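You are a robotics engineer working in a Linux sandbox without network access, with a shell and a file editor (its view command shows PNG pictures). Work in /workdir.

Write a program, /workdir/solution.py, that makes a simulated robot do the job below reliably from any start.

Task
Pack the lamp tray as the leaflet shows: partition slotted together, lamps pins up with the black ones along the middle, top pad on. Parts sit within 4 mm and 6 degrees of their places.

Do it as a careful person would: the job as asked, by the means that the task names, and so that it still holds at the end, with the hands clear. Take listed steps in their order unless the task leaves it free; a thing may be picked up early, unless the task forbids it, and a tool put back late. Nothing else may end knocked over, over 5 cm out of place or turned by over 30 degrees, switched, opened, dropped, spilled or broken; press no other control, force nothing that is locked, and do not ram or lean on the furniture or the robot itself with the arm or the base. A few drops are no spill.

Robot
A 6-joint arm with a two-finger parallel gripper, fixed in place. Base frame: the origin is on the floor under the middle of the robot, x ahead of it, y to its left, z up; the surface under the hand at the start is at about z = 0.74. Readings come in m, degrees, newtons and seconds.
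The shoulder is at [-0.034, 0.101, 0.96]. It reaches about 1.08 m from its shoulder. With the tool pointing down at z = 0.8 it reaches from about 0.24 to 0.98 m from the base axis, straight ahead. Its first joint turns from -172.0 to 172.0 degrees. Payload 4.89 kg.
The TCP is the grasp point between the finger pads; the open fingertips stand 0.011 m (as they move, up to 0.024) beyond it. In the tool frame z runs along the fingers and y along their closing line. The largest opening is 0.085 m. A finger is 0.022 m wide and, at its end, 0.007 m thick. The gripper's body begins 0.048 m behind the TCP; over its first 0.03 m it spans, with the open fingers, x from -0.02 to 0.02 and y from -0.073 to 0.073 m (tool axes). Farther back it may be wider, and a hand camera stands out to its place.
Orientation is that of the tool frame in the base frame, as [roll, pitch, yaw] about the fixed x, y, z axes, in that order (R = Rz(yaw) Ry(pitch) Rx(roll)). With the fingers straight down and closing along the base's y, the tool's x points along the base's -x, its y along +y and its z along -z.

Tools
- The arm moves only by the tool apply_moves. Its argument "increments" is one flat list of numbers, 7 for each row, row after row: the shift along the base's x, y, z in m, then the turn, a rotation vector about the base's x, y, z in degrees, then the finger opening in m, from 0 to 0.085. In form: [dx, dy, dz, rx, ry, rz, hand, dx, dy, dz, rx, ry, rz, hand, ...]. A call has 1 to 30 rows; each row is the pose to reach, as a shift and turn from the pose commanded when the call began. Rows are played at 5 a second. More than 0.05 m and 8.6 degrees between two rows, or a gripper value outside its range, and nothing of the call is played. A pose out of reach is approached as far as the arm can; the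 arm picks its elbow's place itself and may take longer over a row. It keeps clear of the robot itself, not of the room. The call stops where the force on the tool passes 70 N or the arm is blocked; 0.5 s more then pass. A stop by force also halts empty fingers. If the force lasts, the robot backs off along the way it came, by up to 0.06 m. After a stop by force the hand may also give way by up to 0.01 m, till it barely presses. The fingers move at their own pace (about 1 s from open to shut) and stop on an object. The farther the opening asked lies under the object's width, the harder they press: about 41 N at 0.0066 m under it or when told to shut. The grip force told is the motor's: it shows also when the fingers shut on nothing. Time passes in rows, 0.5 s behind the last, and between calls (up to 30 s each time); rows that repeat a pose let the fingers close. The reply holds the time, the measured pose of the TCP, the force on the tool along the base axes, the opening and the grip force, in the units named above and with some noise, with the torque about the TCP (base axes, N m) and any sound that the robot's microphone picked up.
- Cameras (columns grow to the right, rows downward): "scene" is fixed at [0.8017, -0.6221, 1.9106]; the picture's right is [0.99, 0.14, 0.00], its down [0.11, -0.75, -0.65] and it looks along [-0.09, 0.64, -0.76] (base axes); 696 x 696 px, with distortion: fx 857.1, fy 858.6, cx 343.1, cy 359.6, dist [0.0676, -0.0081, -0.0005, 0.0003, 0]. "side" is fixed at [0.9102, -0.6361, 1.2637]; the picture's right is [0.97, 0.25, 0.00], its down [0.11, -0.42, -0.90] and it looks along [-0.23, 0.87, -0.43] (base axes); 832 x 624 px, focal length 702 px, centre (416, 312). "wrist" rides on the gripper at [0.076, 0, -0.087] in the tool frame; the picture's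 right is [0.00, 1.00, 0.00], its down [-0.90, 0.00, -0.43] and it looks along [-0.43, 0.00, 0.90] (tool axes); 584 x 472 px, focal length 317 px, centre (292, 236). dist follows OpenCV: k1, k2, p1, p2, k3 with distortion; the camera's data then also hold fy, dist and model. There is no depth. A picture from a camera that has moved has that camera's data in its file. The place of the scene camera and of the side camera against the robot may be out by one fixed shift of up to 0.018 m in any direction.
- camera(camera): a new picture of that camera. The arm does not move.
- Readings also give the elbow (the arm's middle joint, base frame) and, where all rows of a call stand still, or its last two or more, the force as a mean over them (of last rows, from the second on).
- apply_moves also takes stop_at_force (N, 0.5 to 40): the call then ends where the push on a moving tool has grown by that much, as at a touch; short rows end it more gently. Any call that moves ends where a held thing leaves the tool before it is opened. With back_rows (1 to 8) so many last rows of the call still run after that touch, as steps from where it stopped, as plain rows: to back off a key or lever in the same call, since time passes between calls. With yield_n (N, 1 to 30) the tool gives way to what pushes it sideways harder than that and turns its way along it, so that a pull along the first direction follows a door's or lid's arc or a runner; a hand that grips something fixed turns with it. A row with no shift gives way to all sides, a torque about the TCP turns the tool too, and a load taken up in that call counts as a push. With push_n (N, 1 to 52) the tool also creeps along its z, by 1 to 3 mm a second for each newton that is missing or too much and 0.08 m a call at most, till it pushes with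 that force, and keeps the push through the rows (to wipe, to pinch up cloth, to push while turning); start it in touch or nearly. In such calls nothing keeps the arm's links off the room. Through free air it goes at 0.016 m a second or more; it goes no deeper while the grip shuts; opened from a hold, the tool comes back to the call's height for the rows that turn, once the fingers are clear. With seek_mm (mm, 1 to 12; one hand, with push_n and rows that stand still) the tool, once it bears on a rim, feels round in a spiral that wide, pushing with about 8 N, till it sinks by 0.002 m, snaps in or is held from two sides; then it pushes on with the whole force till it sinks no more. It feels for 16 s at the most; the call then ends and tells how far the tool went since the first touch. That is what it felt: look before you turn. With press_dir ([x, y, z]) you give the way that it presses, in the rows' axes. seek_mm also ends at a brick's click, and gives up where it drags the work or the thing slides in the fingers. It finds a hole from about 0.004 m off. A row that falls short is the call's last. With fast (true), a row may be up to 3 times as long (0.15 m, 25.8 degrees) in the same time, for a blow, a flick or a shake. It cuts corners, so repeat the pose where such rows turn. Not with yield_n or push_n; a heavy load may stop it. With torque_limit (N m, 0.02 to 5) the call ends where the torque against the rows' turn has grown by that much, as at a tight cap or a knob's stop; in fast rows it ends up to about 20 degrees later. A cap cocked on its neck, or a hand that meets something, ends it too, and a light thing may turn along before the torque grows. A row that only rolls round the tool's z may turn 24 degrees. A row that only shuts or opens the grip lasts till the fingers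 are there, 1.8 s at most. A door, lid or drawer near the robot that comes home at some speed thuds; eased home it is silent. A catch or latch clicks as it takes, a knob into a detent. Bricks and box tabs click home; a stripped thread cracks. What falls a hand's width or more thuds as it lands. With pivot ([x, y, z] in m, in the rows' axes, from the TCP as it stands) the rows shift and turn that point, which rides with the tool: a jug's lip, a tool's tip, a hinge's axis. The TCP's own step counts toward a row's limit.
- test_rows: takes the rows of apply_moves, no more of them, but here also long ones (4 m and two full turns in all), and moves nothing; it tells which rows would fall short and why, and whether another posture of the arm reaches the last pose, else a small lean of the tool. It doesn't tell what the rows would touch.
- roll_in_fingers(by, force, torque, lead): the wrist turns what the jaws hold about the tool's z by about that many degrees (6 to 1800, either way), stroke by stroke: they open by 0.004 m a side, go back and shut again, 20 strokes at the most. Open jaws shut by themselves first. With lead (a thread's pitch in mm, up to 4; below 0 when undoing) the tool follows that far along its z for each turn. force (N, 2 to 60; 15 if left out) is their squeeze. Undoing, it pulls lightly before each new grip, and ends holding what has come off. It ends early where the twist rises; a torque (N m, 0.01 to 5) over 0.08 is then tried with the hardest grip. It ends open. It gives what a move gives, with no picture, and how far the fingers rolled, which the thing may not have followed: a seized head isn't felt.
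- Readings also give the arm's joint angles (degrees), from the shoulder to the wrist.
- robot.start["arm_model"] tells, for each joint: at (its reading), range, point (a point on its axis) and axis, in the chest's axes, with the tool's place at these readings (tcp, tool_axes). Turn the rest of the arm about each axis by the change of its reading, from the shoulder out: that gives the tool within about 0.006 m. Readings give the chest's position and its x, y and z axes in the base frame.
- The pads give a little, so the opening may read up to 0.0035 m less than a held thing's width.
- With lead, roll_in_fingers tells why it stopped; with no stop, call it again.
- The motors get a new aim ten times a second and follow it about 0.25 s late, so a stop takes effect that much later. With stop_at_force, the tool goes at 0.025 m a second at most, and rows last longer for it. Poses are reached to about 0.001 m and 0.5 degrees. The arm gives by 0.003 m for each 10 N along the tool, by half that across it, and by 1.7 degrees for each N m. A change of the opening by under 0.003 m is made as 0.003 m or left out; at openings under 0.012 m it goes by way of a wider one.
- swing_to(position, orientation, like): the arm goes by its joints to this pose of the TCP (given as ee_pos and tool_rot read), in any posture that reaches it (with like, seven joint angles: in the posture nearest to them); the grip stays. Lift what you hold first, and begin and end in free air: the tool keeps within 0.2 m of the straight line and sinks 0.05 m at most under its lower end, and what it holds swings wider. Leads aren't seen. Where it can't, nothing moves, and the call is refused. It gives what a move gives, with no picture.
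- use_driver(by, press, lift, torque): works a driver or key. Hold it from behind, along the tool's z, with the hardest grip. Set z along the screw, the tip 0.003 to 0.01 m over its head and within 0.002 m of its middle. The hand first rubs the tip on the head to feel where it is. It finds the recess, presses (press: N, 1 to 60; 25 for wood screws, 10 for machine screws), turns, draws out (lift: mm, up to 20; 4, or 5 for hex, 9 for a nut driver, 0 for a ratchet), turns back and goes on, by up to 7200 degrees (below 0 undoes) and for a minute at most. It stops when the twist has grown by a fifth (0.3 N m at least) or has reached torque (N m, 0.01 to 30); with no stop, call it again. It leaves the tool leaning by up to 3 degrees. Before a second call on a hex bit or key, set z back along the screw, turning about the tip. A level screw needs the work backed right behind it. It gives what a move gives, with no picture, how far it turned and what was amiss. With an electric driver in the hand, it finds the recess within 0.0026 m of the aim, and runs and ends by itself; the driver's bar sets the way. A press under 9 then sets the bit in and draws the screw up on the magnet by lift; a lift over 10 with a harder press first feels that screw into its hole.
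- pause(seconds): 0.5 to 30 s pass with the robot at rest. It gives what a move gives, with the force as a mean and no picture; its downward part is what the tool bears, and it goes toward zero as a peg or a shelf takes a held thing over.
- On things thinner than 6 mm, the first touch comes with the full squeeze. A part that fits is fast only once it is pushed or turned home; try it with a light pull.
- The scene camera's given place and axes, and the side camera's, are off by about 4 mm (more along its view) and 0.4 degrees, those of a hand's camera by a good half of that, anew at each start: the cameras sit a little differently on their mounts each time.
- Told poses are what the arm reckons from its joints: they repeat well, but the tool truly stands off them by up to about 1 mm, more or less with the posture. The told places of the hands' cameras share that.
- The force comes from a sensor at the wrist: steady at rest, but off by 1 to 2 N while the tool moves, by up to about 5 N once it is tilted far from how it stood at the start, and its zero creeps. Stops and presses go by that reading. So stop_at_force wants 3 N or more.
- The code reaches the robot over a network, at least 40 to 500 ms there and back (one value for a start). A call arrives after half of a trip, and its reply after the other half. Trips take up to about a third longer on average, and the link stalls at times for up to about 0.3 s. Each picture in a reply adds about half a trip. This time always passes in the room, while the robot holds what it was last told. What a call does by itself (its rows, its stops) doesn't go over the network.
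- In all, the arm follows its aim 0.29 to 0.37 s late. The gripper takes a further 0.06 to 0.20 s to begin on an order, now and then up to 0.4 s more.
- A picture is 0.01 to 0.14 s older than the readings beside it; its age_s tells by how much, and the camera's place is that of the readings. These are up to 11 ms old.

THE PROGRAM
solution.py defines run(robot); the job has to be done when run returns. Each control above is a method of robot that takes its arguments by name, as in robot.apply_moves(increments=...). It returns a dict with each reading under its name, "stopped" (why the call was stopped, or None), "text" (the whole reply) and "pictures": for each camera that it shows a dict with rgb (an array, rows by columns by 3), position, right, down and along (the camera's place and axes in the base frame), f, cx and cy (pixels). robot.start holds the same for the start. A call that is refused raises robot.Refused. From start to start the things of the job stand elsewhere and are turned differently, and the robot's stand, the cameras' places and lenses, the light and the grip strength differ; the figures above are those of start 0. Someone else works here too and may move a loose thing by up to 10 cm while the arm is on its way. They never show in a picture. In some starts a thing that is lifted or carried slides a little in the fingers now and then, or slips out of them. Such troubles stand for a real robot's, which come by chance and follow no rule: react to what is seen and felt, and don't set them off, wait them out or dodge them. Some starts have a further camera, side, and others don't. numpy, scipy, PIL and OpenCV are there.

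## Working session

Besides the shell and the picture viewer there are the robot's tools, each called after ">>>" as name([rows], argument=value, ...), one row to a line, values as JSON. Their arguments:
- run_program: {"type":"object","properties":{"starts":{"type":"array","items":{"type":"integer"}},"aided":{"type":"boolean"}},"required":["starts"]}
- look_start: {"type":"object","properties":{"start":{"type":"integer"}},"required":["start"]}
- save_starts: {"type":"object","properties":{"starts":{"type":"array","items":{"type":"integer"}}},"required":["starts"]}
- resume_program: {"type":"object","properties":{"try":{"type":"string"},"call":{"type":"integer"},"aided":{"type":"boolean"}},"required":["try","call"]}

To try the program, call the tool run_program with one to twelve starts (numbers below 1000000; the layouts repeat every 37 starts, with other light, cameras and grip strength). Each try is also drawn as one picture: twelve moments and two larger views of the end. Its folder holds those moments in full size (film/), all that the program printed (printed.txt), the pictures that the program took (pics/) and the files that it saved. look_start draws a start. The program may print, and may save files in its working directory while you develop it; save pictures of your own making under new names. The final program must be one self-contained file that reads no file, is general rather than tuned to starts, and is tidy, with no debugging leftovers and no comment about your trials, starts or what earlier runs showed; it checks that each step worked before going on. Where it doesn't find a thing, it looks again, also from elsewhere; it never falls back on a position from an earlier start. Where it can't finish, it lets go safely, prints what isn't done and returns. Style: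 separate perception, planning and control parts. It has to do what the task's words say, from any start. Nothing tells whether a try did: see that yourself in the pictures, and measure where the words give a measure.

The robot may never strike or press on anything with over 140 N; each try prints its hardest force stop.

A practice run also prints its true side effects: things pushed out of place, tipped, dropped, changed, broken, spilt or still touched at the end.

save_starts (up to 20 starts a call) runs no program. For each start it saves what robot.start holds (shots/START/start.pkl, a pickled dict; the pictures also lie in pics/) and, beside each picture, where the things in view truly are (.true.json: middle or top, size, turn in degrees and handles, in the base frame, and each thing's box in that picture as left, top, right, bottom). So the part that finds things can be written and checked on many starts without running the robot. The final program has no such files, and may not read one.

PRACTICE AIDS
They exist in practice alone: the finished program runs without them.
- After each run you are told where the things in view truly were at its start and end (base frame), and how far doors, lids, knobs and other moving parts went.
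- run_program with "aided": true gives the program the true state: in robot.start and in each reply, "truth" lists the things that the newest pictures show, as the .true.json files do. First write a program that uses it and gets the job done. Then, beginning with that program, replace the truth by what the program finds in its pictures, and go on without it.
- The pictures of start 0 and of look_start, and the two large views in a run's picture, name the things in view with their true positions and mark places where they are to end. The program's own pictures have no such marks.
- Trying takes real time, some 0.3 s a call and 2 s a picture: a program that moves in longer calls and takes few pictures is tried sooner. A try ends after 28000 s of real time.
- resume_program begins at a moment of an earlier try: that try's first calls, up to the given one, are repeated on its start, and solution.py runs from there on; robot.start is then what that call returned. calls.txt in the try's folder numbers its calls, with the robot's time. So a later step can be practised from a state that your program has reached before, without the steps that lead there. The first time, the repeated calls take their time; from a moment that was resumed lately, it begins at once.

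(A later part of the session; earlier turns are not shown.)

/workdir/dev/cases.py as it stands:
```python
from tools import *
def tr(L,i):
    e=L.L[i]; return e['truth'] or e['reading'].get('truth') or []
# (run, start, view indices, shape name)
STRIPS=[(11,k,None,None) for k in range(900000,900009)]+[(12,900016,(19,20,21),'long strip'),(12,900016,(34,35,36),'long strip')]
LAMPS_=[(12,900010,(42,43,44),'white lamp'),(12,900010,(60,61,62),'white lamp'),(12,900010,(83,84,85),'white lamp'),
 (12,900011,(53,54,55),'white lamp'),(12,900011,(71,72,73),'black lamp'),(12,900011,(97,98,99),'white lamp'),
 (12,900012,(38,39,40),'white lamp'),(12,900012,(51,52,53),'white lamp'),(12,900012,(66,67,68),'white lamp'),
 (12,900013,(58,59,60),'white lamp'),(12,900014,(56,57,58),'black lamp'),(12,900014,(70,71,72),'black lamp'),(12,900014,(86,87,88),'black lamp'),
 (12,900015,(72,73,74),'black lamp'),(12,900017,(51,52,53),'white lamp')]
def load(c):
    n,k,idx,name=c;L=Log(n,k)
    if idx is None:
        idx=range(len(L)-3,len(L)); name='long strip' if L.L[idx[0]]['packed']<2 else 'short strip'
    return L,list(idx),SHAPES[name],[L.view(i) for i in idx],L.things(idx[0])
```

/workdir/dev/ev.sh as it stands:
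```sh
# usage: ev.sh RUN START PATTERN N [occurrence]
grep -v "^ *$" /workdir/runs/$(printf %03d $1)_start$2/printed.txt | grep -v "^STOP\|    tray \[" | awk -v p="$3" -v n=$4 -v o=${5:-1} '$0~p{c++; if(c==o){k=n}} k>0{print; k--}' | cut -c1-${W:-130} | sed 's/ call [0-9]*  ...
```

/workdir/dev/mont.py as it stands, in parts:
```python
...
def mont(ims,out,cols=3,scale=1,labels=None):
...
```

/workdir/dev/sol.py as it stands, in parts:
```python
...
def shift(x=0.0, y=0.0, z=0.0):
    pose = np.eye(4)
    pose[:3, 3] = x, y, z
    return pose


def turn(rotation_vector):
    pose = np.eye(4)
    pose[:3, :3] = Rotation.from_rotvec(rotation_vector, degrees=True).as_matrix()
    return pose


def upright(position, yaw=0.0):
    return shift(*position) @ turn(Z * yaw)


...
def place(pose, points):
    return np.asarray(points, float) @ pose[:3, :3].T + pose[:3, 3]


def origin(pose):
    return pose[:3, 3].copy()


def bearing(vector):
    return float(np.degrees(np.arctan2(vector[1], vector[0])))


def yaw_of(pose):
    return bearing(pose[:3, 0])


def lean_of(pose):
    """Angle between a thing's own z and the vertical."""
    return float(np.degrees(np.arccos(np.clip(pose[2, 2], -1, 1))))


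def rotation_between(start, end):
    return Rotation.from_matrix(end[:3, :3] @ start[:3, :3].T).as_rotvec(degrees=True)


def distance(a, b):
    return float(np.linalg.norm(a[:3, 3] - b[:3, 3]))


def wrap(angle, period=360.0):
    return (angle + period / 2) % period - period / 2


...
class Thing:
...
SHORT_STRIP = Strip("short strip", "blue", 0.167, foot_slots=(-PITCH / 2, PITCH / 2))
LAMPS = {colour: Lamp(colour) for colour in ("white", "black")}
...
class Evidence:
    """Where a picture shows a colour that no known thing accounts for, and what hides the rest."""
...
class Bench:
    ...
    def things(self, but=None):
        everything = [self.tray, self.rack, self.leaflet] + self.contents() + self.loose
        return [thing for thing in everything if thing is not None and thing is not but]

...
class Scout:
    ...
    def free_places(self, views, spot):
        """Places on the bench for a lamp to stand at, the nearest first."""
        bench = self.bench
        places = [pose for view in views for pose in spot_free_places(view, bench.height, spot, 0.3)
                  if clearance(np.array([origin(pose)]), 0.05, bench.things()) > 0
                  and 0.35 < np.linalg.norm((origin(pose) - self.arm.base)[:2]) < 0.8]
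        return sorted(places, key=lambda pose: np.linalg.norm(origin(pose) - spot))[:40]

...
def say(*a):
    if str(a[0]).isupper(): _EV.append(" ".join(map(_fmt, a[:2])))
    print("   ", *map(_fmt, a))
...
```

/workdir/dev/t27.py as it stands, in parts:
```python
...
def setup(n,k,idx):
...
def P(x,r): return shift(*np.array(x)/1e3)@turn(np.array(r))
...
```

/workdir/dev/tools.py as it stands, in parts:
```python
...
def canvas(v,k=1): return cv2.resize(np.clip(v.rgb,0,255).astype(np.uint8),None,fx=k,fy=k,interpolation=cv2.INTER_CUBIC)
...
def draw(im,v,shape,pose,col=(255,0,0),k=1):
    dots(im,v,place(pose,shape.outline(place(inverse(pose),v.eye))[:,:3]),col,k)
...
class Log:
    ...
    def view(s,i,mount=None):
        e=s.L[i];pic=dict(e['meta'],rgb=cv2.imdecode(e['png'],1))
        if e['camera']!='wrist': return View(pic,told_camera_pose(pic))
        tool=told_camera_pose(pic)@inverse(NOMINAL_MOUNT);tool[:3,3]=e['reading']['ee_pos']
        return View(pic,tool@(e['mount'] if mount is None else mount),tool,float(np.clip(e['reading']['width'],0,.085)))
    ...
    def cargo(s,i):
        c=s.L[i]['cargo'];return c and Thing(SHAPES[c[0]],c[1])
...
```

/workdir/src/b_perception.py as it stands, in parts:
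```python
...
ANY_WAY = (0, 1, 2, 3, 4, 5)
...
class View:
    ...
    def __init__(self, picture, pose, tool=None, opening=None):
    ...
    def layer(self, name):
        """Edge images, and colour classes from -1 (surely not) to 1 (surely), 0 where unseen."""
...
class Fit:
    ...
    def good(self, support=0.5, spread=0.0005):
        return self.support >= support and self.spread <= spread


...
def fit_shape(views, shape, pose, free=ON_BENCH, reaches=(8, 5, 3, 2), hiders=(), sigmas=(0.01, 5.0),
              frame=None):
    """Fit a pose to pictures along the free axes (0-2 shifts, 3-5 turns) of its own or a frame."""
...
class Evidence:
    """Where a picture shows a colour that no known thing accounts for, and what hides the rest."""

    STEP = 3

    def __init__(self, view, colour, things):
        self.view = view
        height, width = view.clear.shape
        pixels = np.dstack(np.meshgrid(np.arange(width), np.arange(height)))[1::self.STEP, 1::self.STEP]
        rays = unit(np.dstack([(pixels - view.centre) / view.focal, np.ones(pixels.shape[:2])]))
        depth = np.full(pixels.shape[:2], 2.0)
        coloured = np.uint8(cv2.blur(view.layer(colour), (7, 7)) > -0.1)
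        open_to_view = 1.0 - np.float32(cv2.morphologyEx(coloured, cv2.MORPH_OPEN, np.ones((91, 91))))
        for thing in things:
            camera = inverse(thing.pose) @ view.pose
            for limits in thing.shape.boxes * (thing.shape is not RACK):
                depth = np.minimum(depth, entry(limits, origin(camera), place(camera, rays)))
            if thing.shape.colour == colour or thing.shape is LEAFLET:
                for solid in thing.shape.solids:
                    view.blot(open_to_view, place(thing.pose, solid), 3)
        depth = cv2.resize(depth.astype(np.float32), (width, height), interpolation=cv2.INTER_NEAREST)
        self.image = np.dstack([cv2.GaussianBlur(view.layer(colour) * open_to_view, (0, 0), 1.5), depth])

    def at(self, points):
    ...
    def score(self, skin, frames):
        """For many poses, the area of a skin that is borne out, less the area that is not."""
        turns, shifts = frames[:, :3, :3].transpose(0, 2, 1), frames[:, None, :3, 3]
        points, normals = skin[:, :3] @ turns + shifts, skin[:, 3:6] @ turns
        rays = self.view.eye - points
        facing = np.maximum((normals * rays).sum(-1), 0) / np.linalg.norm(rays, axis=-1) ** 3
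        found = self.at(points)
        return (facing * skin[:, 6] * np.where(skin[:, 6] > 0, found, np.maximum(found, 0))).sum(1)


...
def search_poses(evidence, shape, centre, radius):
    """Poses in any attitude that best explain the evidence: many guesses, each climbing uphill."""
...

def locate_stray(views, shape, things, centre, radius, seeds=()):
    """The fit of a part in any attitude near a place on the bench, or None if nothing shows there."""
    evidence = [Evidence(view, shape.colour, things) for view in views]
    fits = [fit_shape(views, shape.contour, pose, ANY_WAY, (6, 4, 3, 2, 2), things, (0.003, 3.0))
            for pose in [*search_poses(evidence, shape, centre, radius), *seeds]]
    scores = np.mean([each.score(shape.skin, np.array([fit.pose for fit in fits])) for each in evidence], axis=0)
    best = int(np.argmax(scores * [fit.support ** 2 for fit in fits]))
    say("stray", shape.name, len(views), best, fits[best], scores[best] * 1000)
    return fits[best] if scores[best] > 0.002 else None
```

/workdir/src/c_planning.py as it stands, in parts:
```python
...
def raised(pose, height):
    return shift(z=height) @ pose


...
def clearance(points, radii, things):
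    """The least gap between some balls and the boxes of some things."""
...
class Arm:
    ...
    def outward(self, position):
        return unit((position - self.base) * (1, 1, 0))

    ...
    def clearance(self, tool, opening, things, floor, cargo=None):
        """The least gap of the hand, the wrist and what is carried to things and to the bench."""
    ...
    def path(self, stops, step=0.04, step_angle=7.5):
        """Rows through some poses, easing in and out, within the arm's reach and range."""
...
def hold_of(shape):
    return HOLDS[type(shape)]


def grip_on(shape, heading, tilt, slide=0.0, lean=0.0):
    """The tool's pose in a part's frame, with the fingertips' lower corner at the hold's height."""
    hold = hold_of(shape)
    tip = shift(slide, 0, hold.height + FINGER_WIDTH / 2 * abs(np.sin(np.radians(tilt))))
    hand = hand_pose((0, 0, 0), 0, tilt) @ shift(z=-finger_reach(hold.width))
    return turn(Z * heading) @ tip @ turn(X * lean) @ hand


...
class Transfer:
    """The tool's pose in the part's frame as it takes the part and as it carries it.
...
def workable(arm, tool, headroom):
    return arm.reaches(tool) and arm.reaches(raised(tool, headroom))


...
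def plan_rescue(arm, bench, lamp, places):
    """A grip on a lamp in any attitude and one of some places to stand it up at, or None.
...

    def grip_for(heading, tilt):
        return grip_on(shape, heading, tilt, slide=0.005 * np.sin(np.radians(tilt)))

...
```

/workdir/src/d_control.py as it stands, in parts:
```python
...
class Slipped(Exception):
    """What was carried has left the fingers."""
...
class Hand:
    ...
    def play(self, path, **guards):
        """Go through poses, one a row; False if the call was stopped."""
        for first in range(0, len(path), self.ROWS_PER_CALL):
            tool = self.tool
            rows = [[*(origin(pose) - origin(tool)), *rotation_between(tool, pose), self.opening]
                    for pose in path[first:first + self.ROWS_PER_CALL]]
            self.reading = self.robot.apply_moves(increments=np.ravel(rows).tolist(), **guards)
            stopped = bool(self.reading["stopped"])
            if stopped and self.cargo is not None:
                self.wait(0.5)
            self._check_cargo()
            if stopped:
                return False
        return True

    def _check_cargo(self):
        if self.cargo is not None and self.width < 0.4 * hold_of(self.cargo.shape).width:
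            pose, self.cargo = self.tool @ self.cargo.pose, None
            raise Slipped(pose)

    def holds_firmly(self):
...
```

```bash
cd /workdir/dev && cat > t28.py <<'E'
from t27 import *
L,arm,b,sc,views=setup(13,900020,[26,27,28])
print([fmt(t) for t in b.things()])
tp=upright((.757,.006,.761),-66)
print([ (t['name'],t['centre'],t.get('yaw'),t.get('tilt')) for t in tr(L,27) if 'strip' in t['name']])
ims=[]
for v in views:
    im=canvas(v);draw(im,v,SHORT_STRIP.contour,tp);ims.append(im)
for v in views:
    e=Evidence(v,'blue',b.things());ims.append(np.uint8(np.dstack([e.image[...,0]*127+127]*3)))
mont(ims,'/workdir/v/a.png',3,1)
E
python3 t28.py
```

```text
['tray[737.1 234.9 739.3 | -0.0 -0.0 -139.3]', 'rack[788.0 -46.0 739.3 | 0.0 0.0 -69.0]', 'leaflet[820.0 366.0 739.3 | -28.1 10.8 -41.1]', 'long strip[755.7 213.3 744.3 | -0.0 -0.0 -139.3]', 'long strip[718.5 256.5 744.3 | -0.0 -0.0 -139.3]', 'short strip[737.1 234.9 744.3 | 0.0 0.0 -49.3]', 'short strip[724.5 -70.4 747.3 | 0.0 0.0 -69.0]', 'black lamp[559.1 89.2 739.3 | 0.0 0.0 0.0]', 'white lamp[616.4 13.5 739.3 | 0.0 0.0 0.0]', 'black lamp[595.9 308.9 739.3 | 0.0 0.0 0.0]']
[('long partition strip', [0.718, 0.258, 0.762], 41.0, 0), ('long partition strip', [0.756, 0.214, 0.762], 41.0, 0), ('short partition strip', [0.725, -0.071, 0.766], -69.0, 0), ('short partition strip', [0.757, 0.006, 0.779], -66.0, 0), ('short partition strip', [0.737, 0.236, 0.762], -49.0, 0)]
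```

View /workdir/v/a.png

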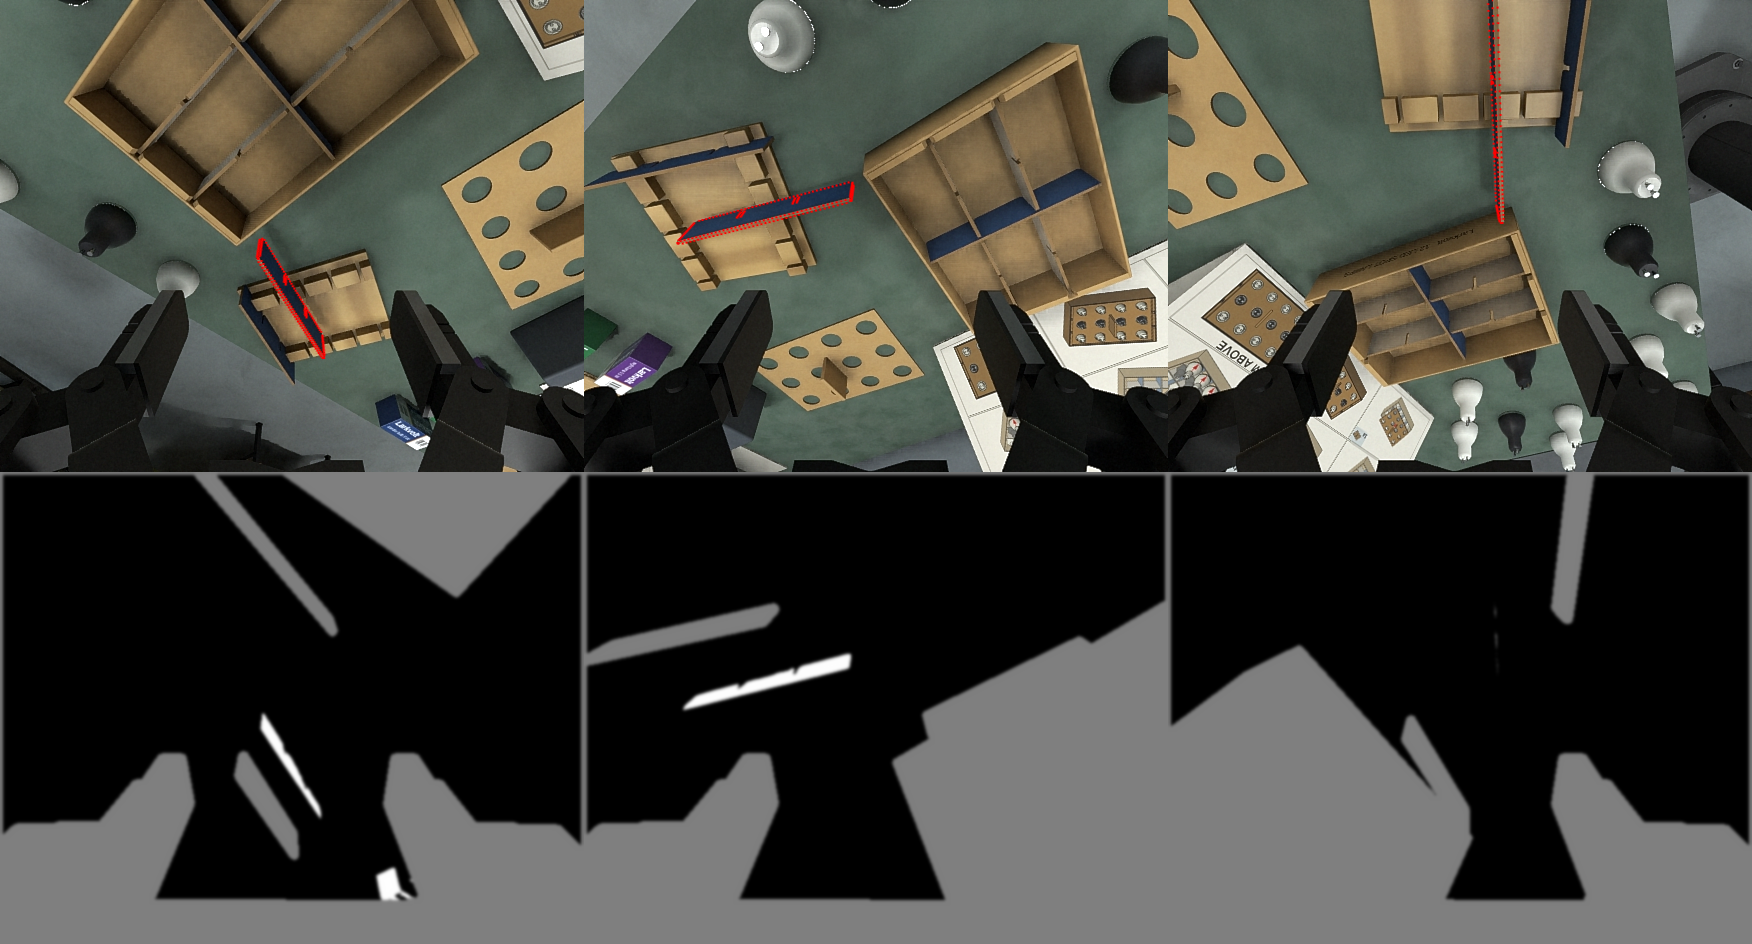

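```bash
cd /workdir/dev && cat t24.py; nproc
```

```text
from cases import *
import sys
ims=[];lab=[]
cases=STRIPS if sys.argv[1]=='s' else LAMPS_
if len(sys.argv)>2: cases=[cases[int(i)] for i in sys.argv[2:]]
for c in cases:
    L,idx,shape,views,things=load(c)
    kind={'long strip':'long','short strip':'short'}.get(shape.name,shape.colour)
    known=[place(t.pose,(0,0,shape.HEIGHT/2)) for t in things if t.shape is shape]
    T=[t for t in tr(L,idx[1]) if kind in t['name'] and all(np.linalg.norm(np.array(t['centre'])-k)>.012 for k in known)]
    mid=np.mean([origin(v.tool) for v in views],0)
    T.sort(key=lambda t:np.linalg.norm((np.array(t['centre'])-mid)[:2]))
    if not T: print(c,'no truth');continue
    t=T[0];centre=np.r_[np.array(t['centre'][:2])+(.03,-.02),.74]
    t0=time.time()
    ev=[Evidence(v,shape.colour,things) for v in views]
    H=search_poses(ev,shape,centre,.12)
    t1=time.time()
    F=[fit_shape(views,shape.contour,pose,ANY_WAY,(6,4,3,2,2),things,(.003,3.)) for pose,sc in H]
    S=sum(e.score(shape.skin,np.array([f.pose for f in F])) for e in ev)
    j=int(np.argmax([f.support**2*s for f,s in zip(F,S)]));pose,sc=H[j];fit=F[j]
    print('      ',j,' '.join('%.0f/%.2f'%(s*1e3,f.support) for f,s in zip(F,S)))
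    def err(p): return '%s tilt %.1f yaw %.1f'%(np.round((place(p,(0,0,shape.HEIGHT/2))-t['centre'])*1e3,1),lean_of(p),wrap(yaw_of(p)-t['yaw'],180))
    print(c[:2],shape.name,'true',t['centre'][2],t['tilt'],'| score %.0f'%(sc*1e3),err(pose),'| fit %.2f %.2f'%(fit.support,fit.spread*1e3),err(fit.pose),'%.1fs %.1fs'%(t1-t0,time.time()-t1))
    tp=[upright(t['centre'],t['yaw'])@turn(a*t['tilt'])@shift(z=-shape.HEIGHT/2) for a in (X,-X,Y,-Y)]
    0 and print('      true score',np.round(sum(e.score(shape.skin,np.array(tp)) for e in ev)*1e3))
    k=int(np.argmax([e.score(shape.skin,fit.pose[None])[0] for e in ev]))
    im=canvas(views[k]);draw(im,views[k],shape.contour,fit.pose);ims.append(im);lab.append(str(c[1]))
mont(ims,'/workdir/v/a.png',4,.75,labels=lab)
2
```

```bash
cd /workdir/dev && cat > t24.py <<'E'
from cases import *
import sys, sol
sol.say=lambda *a: LAST.append(a)
LAST=[]
cases=STRIPS+[(13,900020,(26,27,28),'short strip')] if sys.argv[1]=='s' else LAMPS_+[(13,900021,(124,125,126),'white lamp'),(13,900023,(161,162,163),'black lamp')]
if len(sys.argv)>2: cases=[cases[int(i)] for i in sys.argv[2:]]
for c in cases:
    L,idx,shape,views,things=load(c)
    kind={'long strip':'long','short strip':'short'}.get(shape.name,shape.colour)
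    known=[place(t.pose,(0,0,shape.HEIGHT/2)) for t in things if t.shape is shape]
    T=[t for t in tr(L,idx[1]) if kind in t['name'] and all(np.linalg.norm(np.array(t['centre'])-k)>.012 for k in known)]
    mid=np.mean([origin(v.tool) for v in views],0)
    T.sort(key=lambda t:np.linalg.norm((np.array(t['centre'])-mid)[:2]))
    if not T: print(c,'no truth');continue
    t=T[0];centre=np.r_[np.array(t['centre'][:2])+(.03,-.02),.74]
    t0=time.time()
    ok=locate_stray(views,shape,things,centre,.14);fit=LAST[-1][4]
    def err(p): return '%s tilt %.1f yaw %.1f'%(np.round((place(p,(0,0,shape.HEIGHT/2))-t['centre'])*1e3,1),lean_of(p),wrap(yaw_of(p)-t['yaw'],180))
    print(c[1],shape.name,t['tilt'],ok is not None,'| score %.1f'%LAST[-1][5],'| fit %.2f %.2f'%(fit.support,fit.spread*1e3),err(fit.pose),'%.0fs'%(time.time()-t0))
E
python3 t24.py s
cd .. && python3 - <<'E'
import re
p='src/b_perception.py';s=open(p).read()
s=s.replace("""        facing = np.maximum((normals * rays).sum(-1), 0) / np.linalg.norm(rays, axis=-1) ** 3
""","""        ranges = np.linalg.norm(rays, axis=-1)
        facing = np.maximum((normals * rays).sum(-1) / ranges - self.GRAZING, 0) / ranges ** 2
""").replace("    STEP = 3\n","    STEP, GRAZING = 3, 0.1\n")
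s=s.replace("""        self.image = np.dstack([cv2.GaussianBlur(view.layer(colour) * open_to_view, (0, 0), 1.5), depth])
""","""        shown = cv2.dilate(view.layer(colour), np.ones((3, 3))) * open_to_view
        self.image = np.dstack([cv2.GaussianBlur(shown, (0, 0), 1.2), depth])
""")
open(p,'w').write(s)
E
cd dev && python3 t24.py s
```

```text
900000 long strip 0 True | score 7.3 | fit 0.55 0.22 [-14.1   7.6  -0. ] tilt 15.6 yaw -0.5 5s
900001 long strip 89 True | score 88.9 | fit 0.94 0.09 [0.2 0.6 0.6] tilt 88.5 yaw -0.1 4s
900002 short strip 0 False | score 1.0 | fit 0.58 1.07 [ 116.5 -163.1   30. ] tilt 27.1 yaw -24.2 4s
900003 short strip 0 True | score 11.4 | fit 0.93 0.06 [ 0.3 -0.1  0.4] tilt 0.1 yaw -0.4 4s
900004 short strip 0 True | score 4.9 | fit 0.97 0.08 [-1.4 -0.9 -1. ] tilt 0.1 yaw -0.5 4s
900005 long strip 21 True | score 25.3 | fit 0.62 0.36 [-10.8  10.5  -6.7] tilt 20.9 yaw 0.0 5s
900006 long strip 13 True | score 28.5 | fit 0.58 0.33 [ 12.4 -13.9  -4. ] tilt 13.0 yaw 0.3 5s
900007 long strip 20 True | score 20.1 | fit 0.98 0.05 [-0.5 -0.2  1.2] tilt 20.2 yaw -0.5 4s
900008 short strip 97 True | score 60.4 | fit 0.87 0.10 [-0.7  0.1  0.7] tilt 95.7 yaw -0.1 4s
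900016 long strip 7 True | score 16.6 | fit 0.96 0.05 [0.5 0.3 0.2] tilt 7.2 yaw -0.3 5s
900016 long strip 11 True | score 59.4 | fit 0.94 0.09 [1.1 0.3 0.1] tilt 11.0 yaw 0.4 4s
900020 short strip 0 False | score 0.2 | fit 0.39 1.52 [ 123.9 -171.4   36.7] tilt 62.5 yaw -10.5 4s
900000 long strip 0 True | score 12.3 | fit 0.95 0.07 [-0.1 -0.5 -0.6] tilt 0.0 yaw -0.4 5s
900001 long strip 89 True | score 79.9 | fit 0.94 0.08 [0.2 0.6 0.6] tilt 88.4 yaw -0.1 4s
900002 short strip 0 True | score 9.6 | fit 0.93 0.08 [-0.2  0.1 -0.2] tilt 0.2 yaw 0.1 4s
900003 short strip 0 True | score 16.2 | fit 0.93 0.06 [ 0.3 -0.1  0.4] tilt 0.1 yaw -0.4 4s
900004 short strip 0 True | score 12.2 | fit 0.96 0.08 [-1.4 -0.9 -1. ] tilt 0.1 yaw -0.5 4s
900005 long strip 21 True | score 21.0 | fit 0.70 0.06 [ 39.6 -36.4  19.5] tilt 20.8 yaw 0.1 5s
900006 long strip 13 True | score 31.0 | fit 0.53 0.07 [  4.1   6.9 -12.1] tilt 13.5 yaw 0.2 4s
900007 long strip 20 True | score 20.4 | fit 0.62 0.24 [-9.9 10.  -3.9] tilt 20.1 yaw -0.4 5s
900008 short strip 97 True | score 55.1 | fit 0.87 0.10 [-0.7  0.1  0.6] tilt 95.6 yaw -0.1 4s
900016 long strip 7 True | score 22.1 | fit 0.97 0.05 [0.5 0.3 0.2] tilt 7.3 yaw -0.3 4s
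900016 long strip 11 True | score 59.6 | fit 0.94 0.08 [1.1 0.3 0.1] tilt 11.0 yaw 0.4 4s
900020 short strip 0 True | score 4.2 | fit 0.92 0.08 [-0.2 -0.7 -0.5] tilt 0.1 yaw 0.2 4s
```

```bash
cd /workdir && python3 - <<'E'
p='src/b_perception.py';s=open(p).read()
i=s.index("def locate_stray")
s=s[:i]+'''def locate_stray(views, shape, things, centre, radius, seeds=()):
    """The fit of a part in any attitude near a place on the bench, or None if nothing shows there."""
    evidence = [Evidence(view, shape.colour, things) for view in views]

    def best_of(guesses):
        fits = [fit_shape(views, shape.contour, pose, ANY_WAY, (6, 4, 3, 2, 2), things, (0.003, 3.0))
                for pose in guesses]
        frames = np.array([fit.pose for fit in fits])
        scores = np.mean([each.score(shape.skin, frames) for each in evidence], axis=0)
        return max(zip(fits, scores), key=lambda pair: pair[0].support ** 2 * pair[1])

    fit, score = best_of([*search_poses(evidence, shape, centre, radius), *seeds])
    if score > 0.002 and isinstance(shape, Strip) and not fit.good(0.9):
        fit, score = best_of(fit.pose @ shift(x) for x in np.linspace(-0.07, 0.07, 15))
    say("stray", shape.name, len(views), 0, fit, score * 1000)
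    return fit if score > 0.002 else None
'''
open(p,'w').write(s)
E
cd dev && python3 t24.py s & cd /workdir/dev; sleep 3; python3 t24.py l; wait
```

```text
900000 long strip 0 True | score 12.3 | fit 0.95 0.07 [-0.1 -0.5 -0.6] tilt 0.0 yaw -0.4 5s
900001 long strip 89 True | score 79.9 | fit 0.94 0.08 [0.2 0.6 0.6] tilt 88.4 yaw -0.1 4s
900002 short strip 0 True | score 9.6 | fit 0.93 0.08 [-0.2  0.1 -0.2] tilt 0.2 yaw 0.1 5s
900003 short strip 0 True | score 16.2 | fit 0.93 0.06 [ 0.3 -0.1  0.4] tilt 0.1 yaw -0.4 5s
900004 short strip 0 True | score 12.2 | fit 0.96 0.08 [-1.4 -0.9 -1. ] tilt 0.1 yaw -0.5 5s
900005 long strip 21 True | score 28.9 | fit 0.96 0.04 [ 0.6 -0.2 -0.7] tilt 20.8 yaw 0.1 7s
900006 long strip 13 True | score 31.0 | fit 0.52 0.07 [  4.1   6.9 -12.1] tilt 13.5 yaw 0.2 7s
900007 long strip 20 True | score 23.0 | fit 0.98 0.05 [-0.5 -0.2  1.2] tilt 20.2 yaw -0.5 6s
900008 short strip 97 True | score 55.1 | fit 0.87 0.10 [-0.7  0.1  0.6] tilt 95.7 yaw -0.1 6s
900016 long strip 7 True | score 22.1 | fit 0.97 0.05 [0.5 0.3 0.2] tilt 7.3 yaw -0.3 5s
900016 long strip 11 True | score 59.6 | fit 0.94 0.08 [1.1 0.3 0.1] tilt 11.0 yaw 0.4 5s
900020 short strip 0 True | score 4.2 | fit 0.92 0.08 [-0.2 -0.7 -0.5] tilt 0.1 yaw 0.2 5s
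900010 white lamp 0 True | score 5.7 | fit 0.40 0.25 [ -2.4  -9.9 -11.2] tilt 104.0 yaw -22.2 6s
900010 white lamp 0 True | score 6.1 | fit 0.57 0.32 [-3.6  0.5  2.8] tilt 15.5 yaw 82.8 5s
900010 white lamp 0 True | score 34.8 | fit 0.86 0.07 [-15.4  33.6  46. ] tilt 0.1 yaw -36.8 4s
900011 white lamp 0 False | score 0.5 | fit 0.48 2.04 [-100.    66.    90.4] tilt 19.3 yaw -56.5 4s
900011 black lamp 0 True | score 14.6 | fit 0.76 0.18 [-0.7  0.3  1.5] tilt 0.9 yaw -63.2 5s
900011 white lamp 0 False | score 0.0 | fit 0.29 0.38 [-76.9   7.1  40.4] tilt 70.5 yaw -7.5 4s
900012 white lamp 0 True | score 5.1 | fit 0.92 0.10 [-0.7 -0.3  2.6] tilt 0.1 yaw -18.5 5s
900012 white lamp 109 True | score 2.3 | fit 0.60 0.25 [ 0.2 -1.3  2.1] tilt 104.8 yaw -72.5 5s
900012 white lamp 0 True | score 22.6 | fit 0.97 0.11 [-0.2 -0.2  2.8] tilt 0.7 yaw 47.4 5s
900013 white lamp 54 True | score 24.2 | fit 0.75 0.09 [ 0.6 -0.1  0.8] tilt 49.8 yaw 73.6 5s
900014 black lamp 0 True | score 5.9 | fit 0.83 0.20 [-0.7  0.8  1.9] tilt 1.5 yaw 33.5 5s
900014 black lamp 0 True | score 28.5 | fit 0.83 0.08 [-0.3 -0.3  1.3] tilt 0.3 yaw -16.7 5s
900014 black lamp 0 True | score 21.0 | fit 0.35 0.19 [-5.7  4.1 22.9] tilt 6.1 yaw 39.6 6s
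900015 black lamp 91 True | score 24.1 | fit 0.39 0.26 [-6.4 13.3 -5.9] tilt 72.3 yaw 12.1 4s
900017 white lamp 0 False | score 0.2 | fit 0.72 2.51 [0.7 9.3 9.7] tilt 75.7 yaw 23.9 3s
(13, 900021, (124, 125, 126), 'white lamp') no truth
900023 black lamp 109 True | score 7.9 | fit 0.72 0.19 [ 0.7  1.2 -2. ] tilt 111.6 yaw 48.3 4s
```

```bash
cd /workdir && cp src/b_perception.py /tmp/b_new.py && sed -i 's/shown = cv2.dilate(view.layer(colour), np.ones((3, 3))) \* open_to_view/shown = view.layer(colour) * open_to_view/; s/STEP, GRAZING = 3, 0.1/STEP, GRAZING = 3, 0.0/; s/(0, 0), 1.2), depth/(0, 0), 1.5), depth/' src/b_perception.py && cd dev && python3 t24.py l; cp /tmp/b_new.py /workdir/src/b_perception.py
```

```text
900010 white lamp 0 False | score 1.8 | fit 0.94 0.09 [ 0.5 -0.5  2.3] tilt 0.4 yaw 6.8 4s
900010 white lamp 0 True | score 2.3 | fit 0.50 0.34 [-6.9  0.6  4.1] tilt 29.2 yaw 31.2 4s
900010 white lamp 0 True | score 41.2 | fit 0.85 0.07 [-15.4  33.5  46. ] tilt 0.1 yaw -70.5 3s
900011 white lamp 0 False | score 0.2 | fit 0.87 2.34 [-108.6   91.5   71. ] tilt 39.3 yaw 56.2 4s
900011 black lamp 0 True | score 13.6 | fit 0.80 0.19 [-0.7  0.4  1.4] tilt 0.9 yaw -41.3 4s
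900011 white lamp 0 False | score 0.0 | fit 0.00 1000.00 [147.6 112.8  41.6] tilt 140.6 yaw -52.1 3s
900012 white lamp 0 True | score 3.7 | fit 0.95 0.10 [-0.7 -0.3  2.7] tilt 0.2 yaw 43.7 4s
900012 white lamp 109 True | score 2.4 | fit 0.68 0.23 [-0.1 -1.1  2.9] tilt 112.2 yaw 59.8 4s
900012 white lamp 0 True | score 26.2 | fit 0.97 0.11 [-0.2 -0.2  2.8] tilt 0.7 yaw 62.6 4s
900013 white lamp 54 True | score 24.5 | fit 0.83 0.10 [ 1.6 -1.8  1.7] tilt 54.8 yaw -34.5 4s
900014 black lamp 0 True | score 4.3 | fit 0.83 0.16 [-0.8  0.   1. ] tilt 0.1 yaw -55.2 3s
900014 black lamp 0 True | score 32.5 | fit 0.85 0.08 [-0.3 -0.3  1.4] tilt 0.4 yaw 14.6 4s
900014 black lamp 0 True | score 18.8 | fit 0.37 0.25 [-16.2  -3.7 -12.4] tilt 87.3 yaw -58.4 4s
900015 black lamp 91 True | score 22.2 | fit 0.48 0.19 [ 7.4 -0.3 -3.5] tilt 81.2 yaw -51.5 5s
900017 white lamp 0 False | score 0.2 | fit 0.87 2.66 [19.5 17.7 37.4] tilt 36.2 yaw 58.9 4s
(13, 900021, (124, 125, 126), 'white lamp') no truth
900023 black lamp 109 True | score 7.6 | fit 0.73 0.17 [ 0.7  1.1 -1.9] tilt 112.1 yaw 7.6 4s
```

```bash
cd /workdir && python3 - <<'E'
p='src/b_perception.py';s=open(p).read()
s=s.replace("""    def __init__(self, view, colour, things):
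        self.view = view
""","""    def __init__(self, view, shape, things):
        self.view, colour = view, shape.colour
""")
s=s.replace("""        shown = cv2.dilate(view.layer(colour), np.ones((3, 3))) * open_to_view
""","""        halo = np.ones((3, 3) if isinstance(shape, Strip) else (1, 1))
        shown = cv2.dilate(view.layer(colour), halo) * open_to_view
""").replace("(0, 0), 1.2), depth","(0, 0), 1.4), depth").replace("Evidence(view, shape.colour, things)","Evidence(view, shape, things)")
open(p,'w').write(s)
E
cd dev && sed -i '/L,arm,b,sc,views=setup(13,900020/,$d' t27.py && python3 t27.py; cat > t28.py <<'E'
from t27 import *
ims=[]
for k,idx,name,pose in ((900021,[127,128,129],'white',P([670.7,291.3,799.0],[-98.7,-45.4,-103.4])),(900023,[164,165,166],'black',P([522.1,398.0,766.3],[-101.7,76.5,73.9]))):
    L=Log(13,k)
    for i in idx:
        v=L.view(i);im=canvas(v);draw(im,v,LAMPS[name],pose);ims.append(im)
mont(ims,'/workdir/v/a.png',3,.9)
E
python3 t28.py
```

```text
900021 40 lean 88.79789928242228 neck [0.7006 0.3222 0.7999] 0.7395523528123971
[(np.float64(0.6), np.float64(-0.1), 330, 72, np.True_, -11), (np.float64(0.6), np.float64(-0.1), 150, -72, np.False_, 169), (np.float64(-0.1), np.float64(-0.5), 330, 64, np.True_, -5), (np.float64(-0.1), np.float64(-0.5), 150, -64, np.False_, 175), (np.float64(-0.1), np.float64(-0.6), 330, 80, np.True_, -16), (np.float64(-0.1), np.float64(-0.6), 150, -80, np.True_, 164), (np.float64(-1.1), np.float64(-1.6), 330, 56, np.True_, 0), (np.float64(-1.1), np.float64(-1.6), 150, -56, np.False_, -180)]
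900023 40 lean 112.09503031086746 neck [0.5068 0.4348 0.7501] 0.7399542496041371
[(np.float64(0.2), np.float64(-0.3), 0, 88, np.True_, -69), (np.float64(-1.1), np.float64(-1.5), 0, 80, np.True_, -65), (np.float64(-2.1), np.float64(-2.5), 0, 72, np.True_, -60), (np.float64(-5.4), np.float64(-5.2), 345, 88, np.True_, -74), (np.float64(-5.4), np.float64(-5.2), 165, -88, np.True_, 106), (np.float64(-5.4), np.float64(-5.2), 15, 88, np.True_, -67), (np.float64(-6.4), np.float64(-6.4), 0, 64, np.True_, -54), (np.float64(-6.6), np.float64(-6.4), 345, 80, np.True_, -69)]
```

View /workdir/v/a.png

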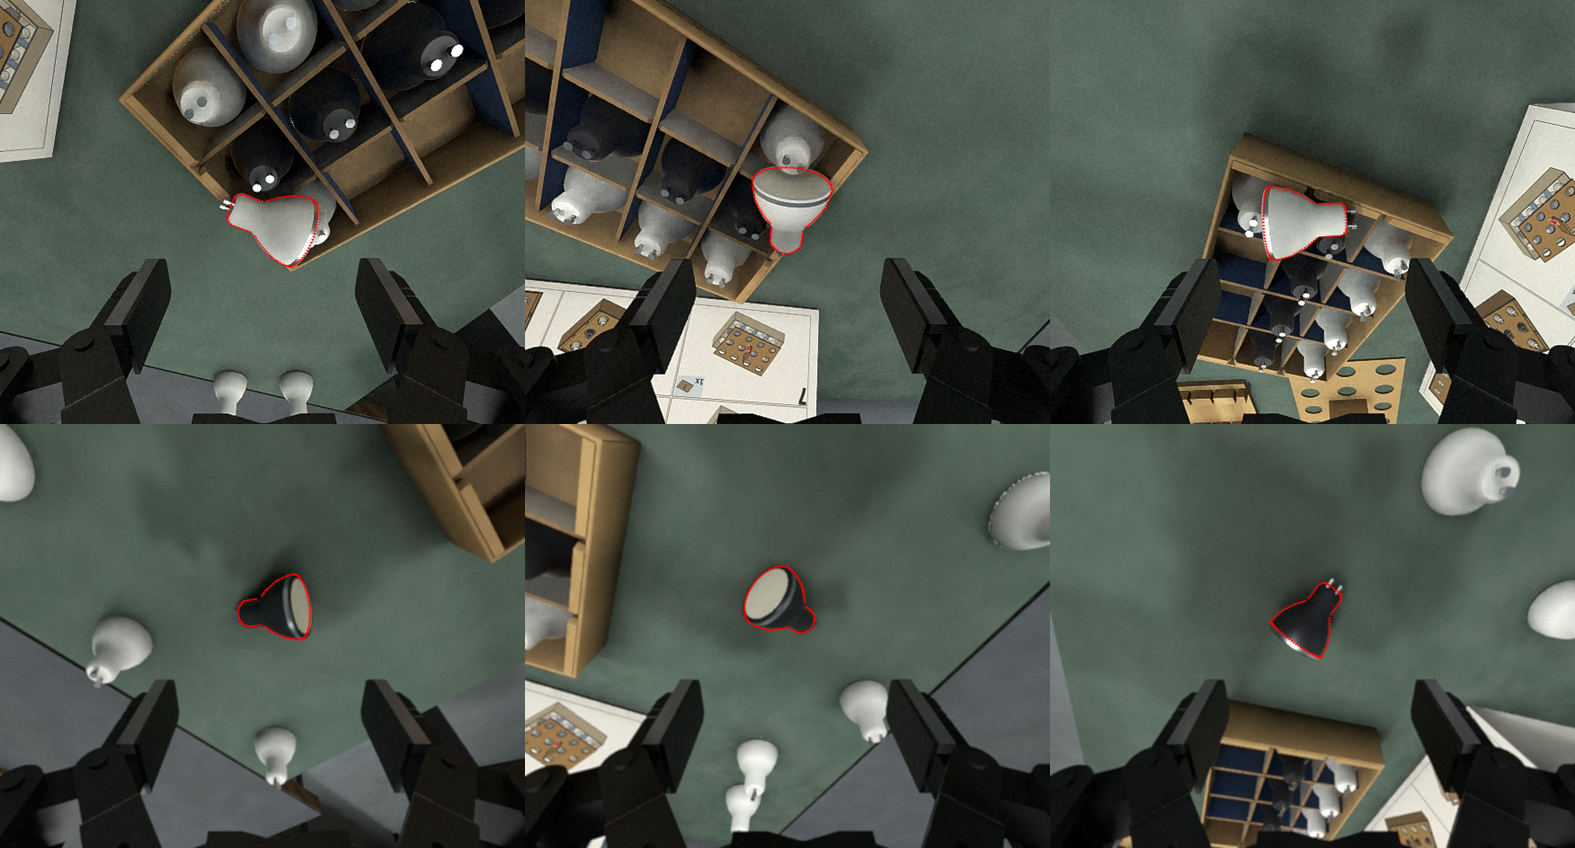

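```bash
cd /workdir && python3 - <<'E'
p='src/c_planning.py';s=open(p).read()
old=s[s.index("    def grip_for(heading, tilt):"):]
new='''    def grip_for(heading, tilt, depth):
        return grip_on(shape, heading, tilt, slide=depth * np.sin(np.radians(tilt)))

    def awkwardness(option):
        return max(180 - lean_of(lamp.pose @ grip_for(*option)), 0.3 * abs(option[1])) - 2000 * option[2]

    def gap(tool):
        return arm.clearance(tool, opening, things, bench.height) if workable(arm, tool, 0.04) else -1.0

    headings = bearing(-lamp.pose[2, :3]) + np.array(hold_of(shape).headings)
    options = sorted(itertools.product(headings, range(-88, 89, 8), (0.005, 0.0025)), key=awkwardness)
    gaps = {option: gap(lamp.pose @ grip_for(*option)) for option in options}
    for option in sorted(options, key=lambda option: -min(gaps[option], 0.0005)):
        if gaps[option] < -0.003:
            break
        (heading, tilt, _), grip = option, grip_for(*option)
        slant = tilt - np.clip(tilt, -steepest, steepest)
        stance = raised(turn(Y * slant), shape.RADIUS * abs(np.sin(np.radians(slant)))) @ turn(-Z * heading)
        for spot, veer in itertools.product(places, (0, 35, -35, 70, -70, 105, -105)):
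            ahead = bearing(arm.outward(origin(spot))) + 180 * (tilt < 0)
            seat = upright(origin(spot), ahead + veer) @ stance
            if gap(seat @ grip) > 0.01:
                return Transfer(grip, grip, seat)
    return None
'''
s=s.replace(old,new);open(p,'w').write(s)

p='src/d_control.py';s=open(p).read()
s=s.replace("""            tool = self.tool
            rows = [[*(origin(pose) - origin(tool)), *rotation_between(tool, pose), self.opening]
                    for pose in path[first:first + self.ROWS_PER_CALL]]
""","""            tool, stretch = self.tool, path[first:first + self.ROWS_PER_CALL]
            rows = [[*(origin(pose) - origin(tool)), *rotation_between(tool, pose), self.opening]
                    for pose in stretch]
""").replace("            self._check_cargo()\n","            self._check_cargo([tool, *stretch])\n")
s=s.replace("""    def _check_cargo(self):
        if self.cargo is not None and self.width < 0.4 * hold_of(self.cargo.shape).width:
            pose, self.cargo = self.tool @ self.cargo.pose, None
            raise Slipped(pose)
""","""    def _check_cargo(self, trail):
        \"\"\"A loss shows only when the fingers have closed, about two rows after it happened.\"\"\"
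        if self.cargo is not None and self.width < 0.4 * hold_of(self.cargo.shape).width:
            reached = int(np.argmin([distance(pose, self.tool) for pose in trail]))
            pose, self.cargo = trail[max(0, reached - 2)] @ self.cargo.pose, None
            raise Slipped(pose)
""")
open(p,'w').write(s)
E
cd dev && cat > t28.py <<'E'
from t27 import *
for k,idx,name,pose in ((900021,range(124,130),'white',P([670.7,291.3,799.0],[-98.7,-45.4,-103.4])),(900023,range(161,167),'black',P([522.1,398.0,766.3],[-101.7,76.5,73.9]))):
    L,arm,b,sc,views=setup(13,k,list(idx));lamp=Thing(LAMPS[name],pose)
    pl=sc.free_places(views,origin(pose));t0=time.time()
    t=plan_rescue(arm,b,lamp,pl);print(time.time()-t0, t and (fmt(t.take),fmt(t.seat),arm.clearance(pose@t.take,.034,b.things(),b.height)))
E
python3 t28.py; cd ..; for k in 900024 900025; do grep -n "SUMMARY" runs/013_start$k/printed.txt; done; bash dev/ev.sh 13 900024 "SHORT 7" 14
```

```text
1.6452076435089111 ('[19.0 -9.5 51.5 | -23.1 -98.0 -19.4]', '[652.7 375.3 748.1 | 25.0 -15.7 166.5]', np.float64(0.0017072229648287063))
7.316942453384399 None
431:SUMMARY packed 18 events ['INJECT white lamp', 'SLIPPED white lamp 127 237', 'AGAIN white lamp', 'INJECT white lamp', 'SLIPPED white lamp 327 90', 'RESCUE white lamp 0 781', 'AGAIN white lamp', 'INJECT white lamp', 'SLIPPED white lamp 312 96', 'RESCUE white lamp 0 781', 'AGAIN white lamp', 'INJECT white lamp', 'SLIPPED white lamp 294 144', 'AGAIN white lamp', 'SHORT 7', 'SHORT 6', 'SHORT 6', 'DOUBT white lamp', 'DOUBT white lamp', 'DOUBT white lamp', 'INJECT top pad', 'SLIPPED top pad 237 223', 'REGRIP top pad', 'LOSTTRAY', 'SHORT 11']
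475:SUMMARY packed 18 events ['INJECT white lamp', 'SLIPPED white lamp 236 94', 'RESCUE white lamp 0 746', 'AGAIN white lamp', 'INJECT white lamp', 'SLIPPED white lamp 294 91', 'RESCUE white lamp 46 766', 'AGAIN white lamp', 'INJECT black lamp', 'SLIPPED black lamp 325 90', 'RESCUE black lamp 9 782', 'AGAIN black lamp', 'INJECT black lamp', 'SLIPPED black lamp 155 171', 'AGAIN black lamp', 'DOUBT white lamp', 'DOUBT white lamp', 'DOUBT white lamp', 'DOUBT white lamp', 'INJECT top pad', 'SLIPPED top pad 301 89', 'REGRIP top pad']
    SHORT 7
97     packed black lamp [0.2 -1.5 0.0 | 0.0 0.0 3.0] 0.7452
98     lamp [723.7 324.6 739.6 | 0.0 0.0 0.0] [723.4 324.3 739.6 | 0.0 0.0 136.0] 0.7924
99     above [0.1 -0.1 0.0 | 0.0 0.0 0.0] 0.8750 0.0001
    gripped 0.0224
100     lowered 0.0007 (0.4000 -0.1000 0.3000) (0.0200 0.0500 -0.0100)
101     packed black lamp [0.2 -0.5 0.0 | 0.0 0.0 -0.0] 0.8239
102     lamp [798.7 507.8 739.6 | 0.0 0.0 0.0] [798.5 507.5 739.6 | 0.0 0.0 90.0] 0.7035
```

```bash
cd /workdir/dev && cat > t28.py <<'E'
from t27 import *
k,idx,name,pose=(900023,range(161,167),'black',P([522.1,398.0,766.3],[-101.7,76.5,73.9]))
L,arm,b,sc,views=setup(13,k,list(idx));lamp=Thing(LAMPS[name],pose)
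pl=sc.free_places(views,origin(pose));print(np.round([origin(p)[:2] for p in pl],2).tolist())
print([fmt(t) for t in b.things()][:3],[fmt(t) for t in b.loose])
heading=bearing(-pose[2,:3]);tilt=88
grip=grip_on(lamp.shape,heading,tilt,.005);slant=28
stance = raised(turn(Y * slant), .025 * abs(np.sin(np.radians(slant)))) @ turn(-Z * heading)
for spot in pl[::5]:
    R=[]
    for veer in (0,35,-35,70,-70,105,-105):
        tool=upright(origin(spot),bearing(arm.outward(origin(spot)))+veer)@stance@grip
        R.append((int(workable(arm,tool,.04)),round(1e3*arm.clearance(tool,.034,b.things(),b.height)),round(1e3*arm.clearance(tool,.034,[],b.height))))
    print(R)
E
python3 t28.py
```

```text
[[0.55, 0.34], [0.58, 0.37], [0.58, 0.37], [0.48, 0.36], [0.47, 0.37], [0.55, 0.34], [0.58, 0.43], [0.53, 0.33], [0.53, 0.33], [0.51, 0.33], [0.58, 0.43], [0.48, 0.34], [0.59, 0.38], [0.59, 0.38], [0.52, 0.33], [0.59, 0.41], [0.45, 0.38], [0.49, 0.33], [0.46, 0.44], [0.48, 0.33], [0.56, 0.46], [0.51, 0.32], [0.47, 0.33], [0.49, 0.32], [0.44, 0.4], [0.44, 0.39], [0.61, 0.41], [0.61, 0.42], [0.44, 0.36], [0.44, 0.43], [0.57, 0.47], [0.57, 0.47], [0.44, 0.36], [0.46, 0.34], [0.59, 0.46], [0.49, 0.48], [0.59, 0.45], [0.49, 0.48], [0.6, 0.45], [0.57, 0.48]]
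['tray[715.8 263.7 740.0 | 0.0 0.0 -44.0]', 'rack[806.0 -6.0 740.0 | 0.0 0.0 -62.0]', 'leaflet[844.0 366.0 740.0 | -27.9 11.6 -44.0]'] ['white lamp[1102.6 -279.4 740.0 | 0.0 0.0 0.0]', 'white lamp[665.6 692.2 740.0 | 0.0 0.0 0.0]', 'white lamp[613.1 607.9 740.0 | 0.0 0.0 0.0]', 'white lamp[471.2 554.9 740.0 | 0.0 0.0 0.0]', 'white lamp[328.0 406.3 740.0 | 0.0 0.0 0.0]']
[(1, -4, -4), (1, -4, -4), (1, -4, -4), (1, -4, -4), (1, -4, -4), (1, -26, -4), (1, -4, -4)]
[(1, -4, -4), (1, -4, -4), (1, -4, -4), (1, -4, -4), (1, -4, -4), (1, -29, -4), (1, -4, -4)]
[(1, -4, -4), (1, -4, -4), (1, -14, -4), (1, -29, -4), (1, -4, -4), (1, -29, -4), (1, -4, -4)]
[(1, -4, -4), (1, -17, -4), (1, -9, -4), (1, -27, -4), (1, -4, -4), (1, -28, -4), (1, -4, -4)]
[(1, -4, -4), (1, -4, -4), (1, -17, -4), (1, -12, -4), (1, -6, -4), (1, -19, -4), (1, -4, -4)]
[(1, -4, -4), (1, -4, -4), (1, -8, -4), (1, -4, -4), (1, -12, -4), (1, -4, -4), (1, -4, -4)]
[(1, -4, -4), (1, -4, -4), (1, -17, -4), (1, -12, -4), (1, -12, -4), (1, -19, -4), (1, -4, -4)]
[(1, -4, -4), (1, -4, -4), (1, -4, -4), (1, -4, -4), (1, -4, -4), (1, -4, -4), (1, -4, -4)]
```

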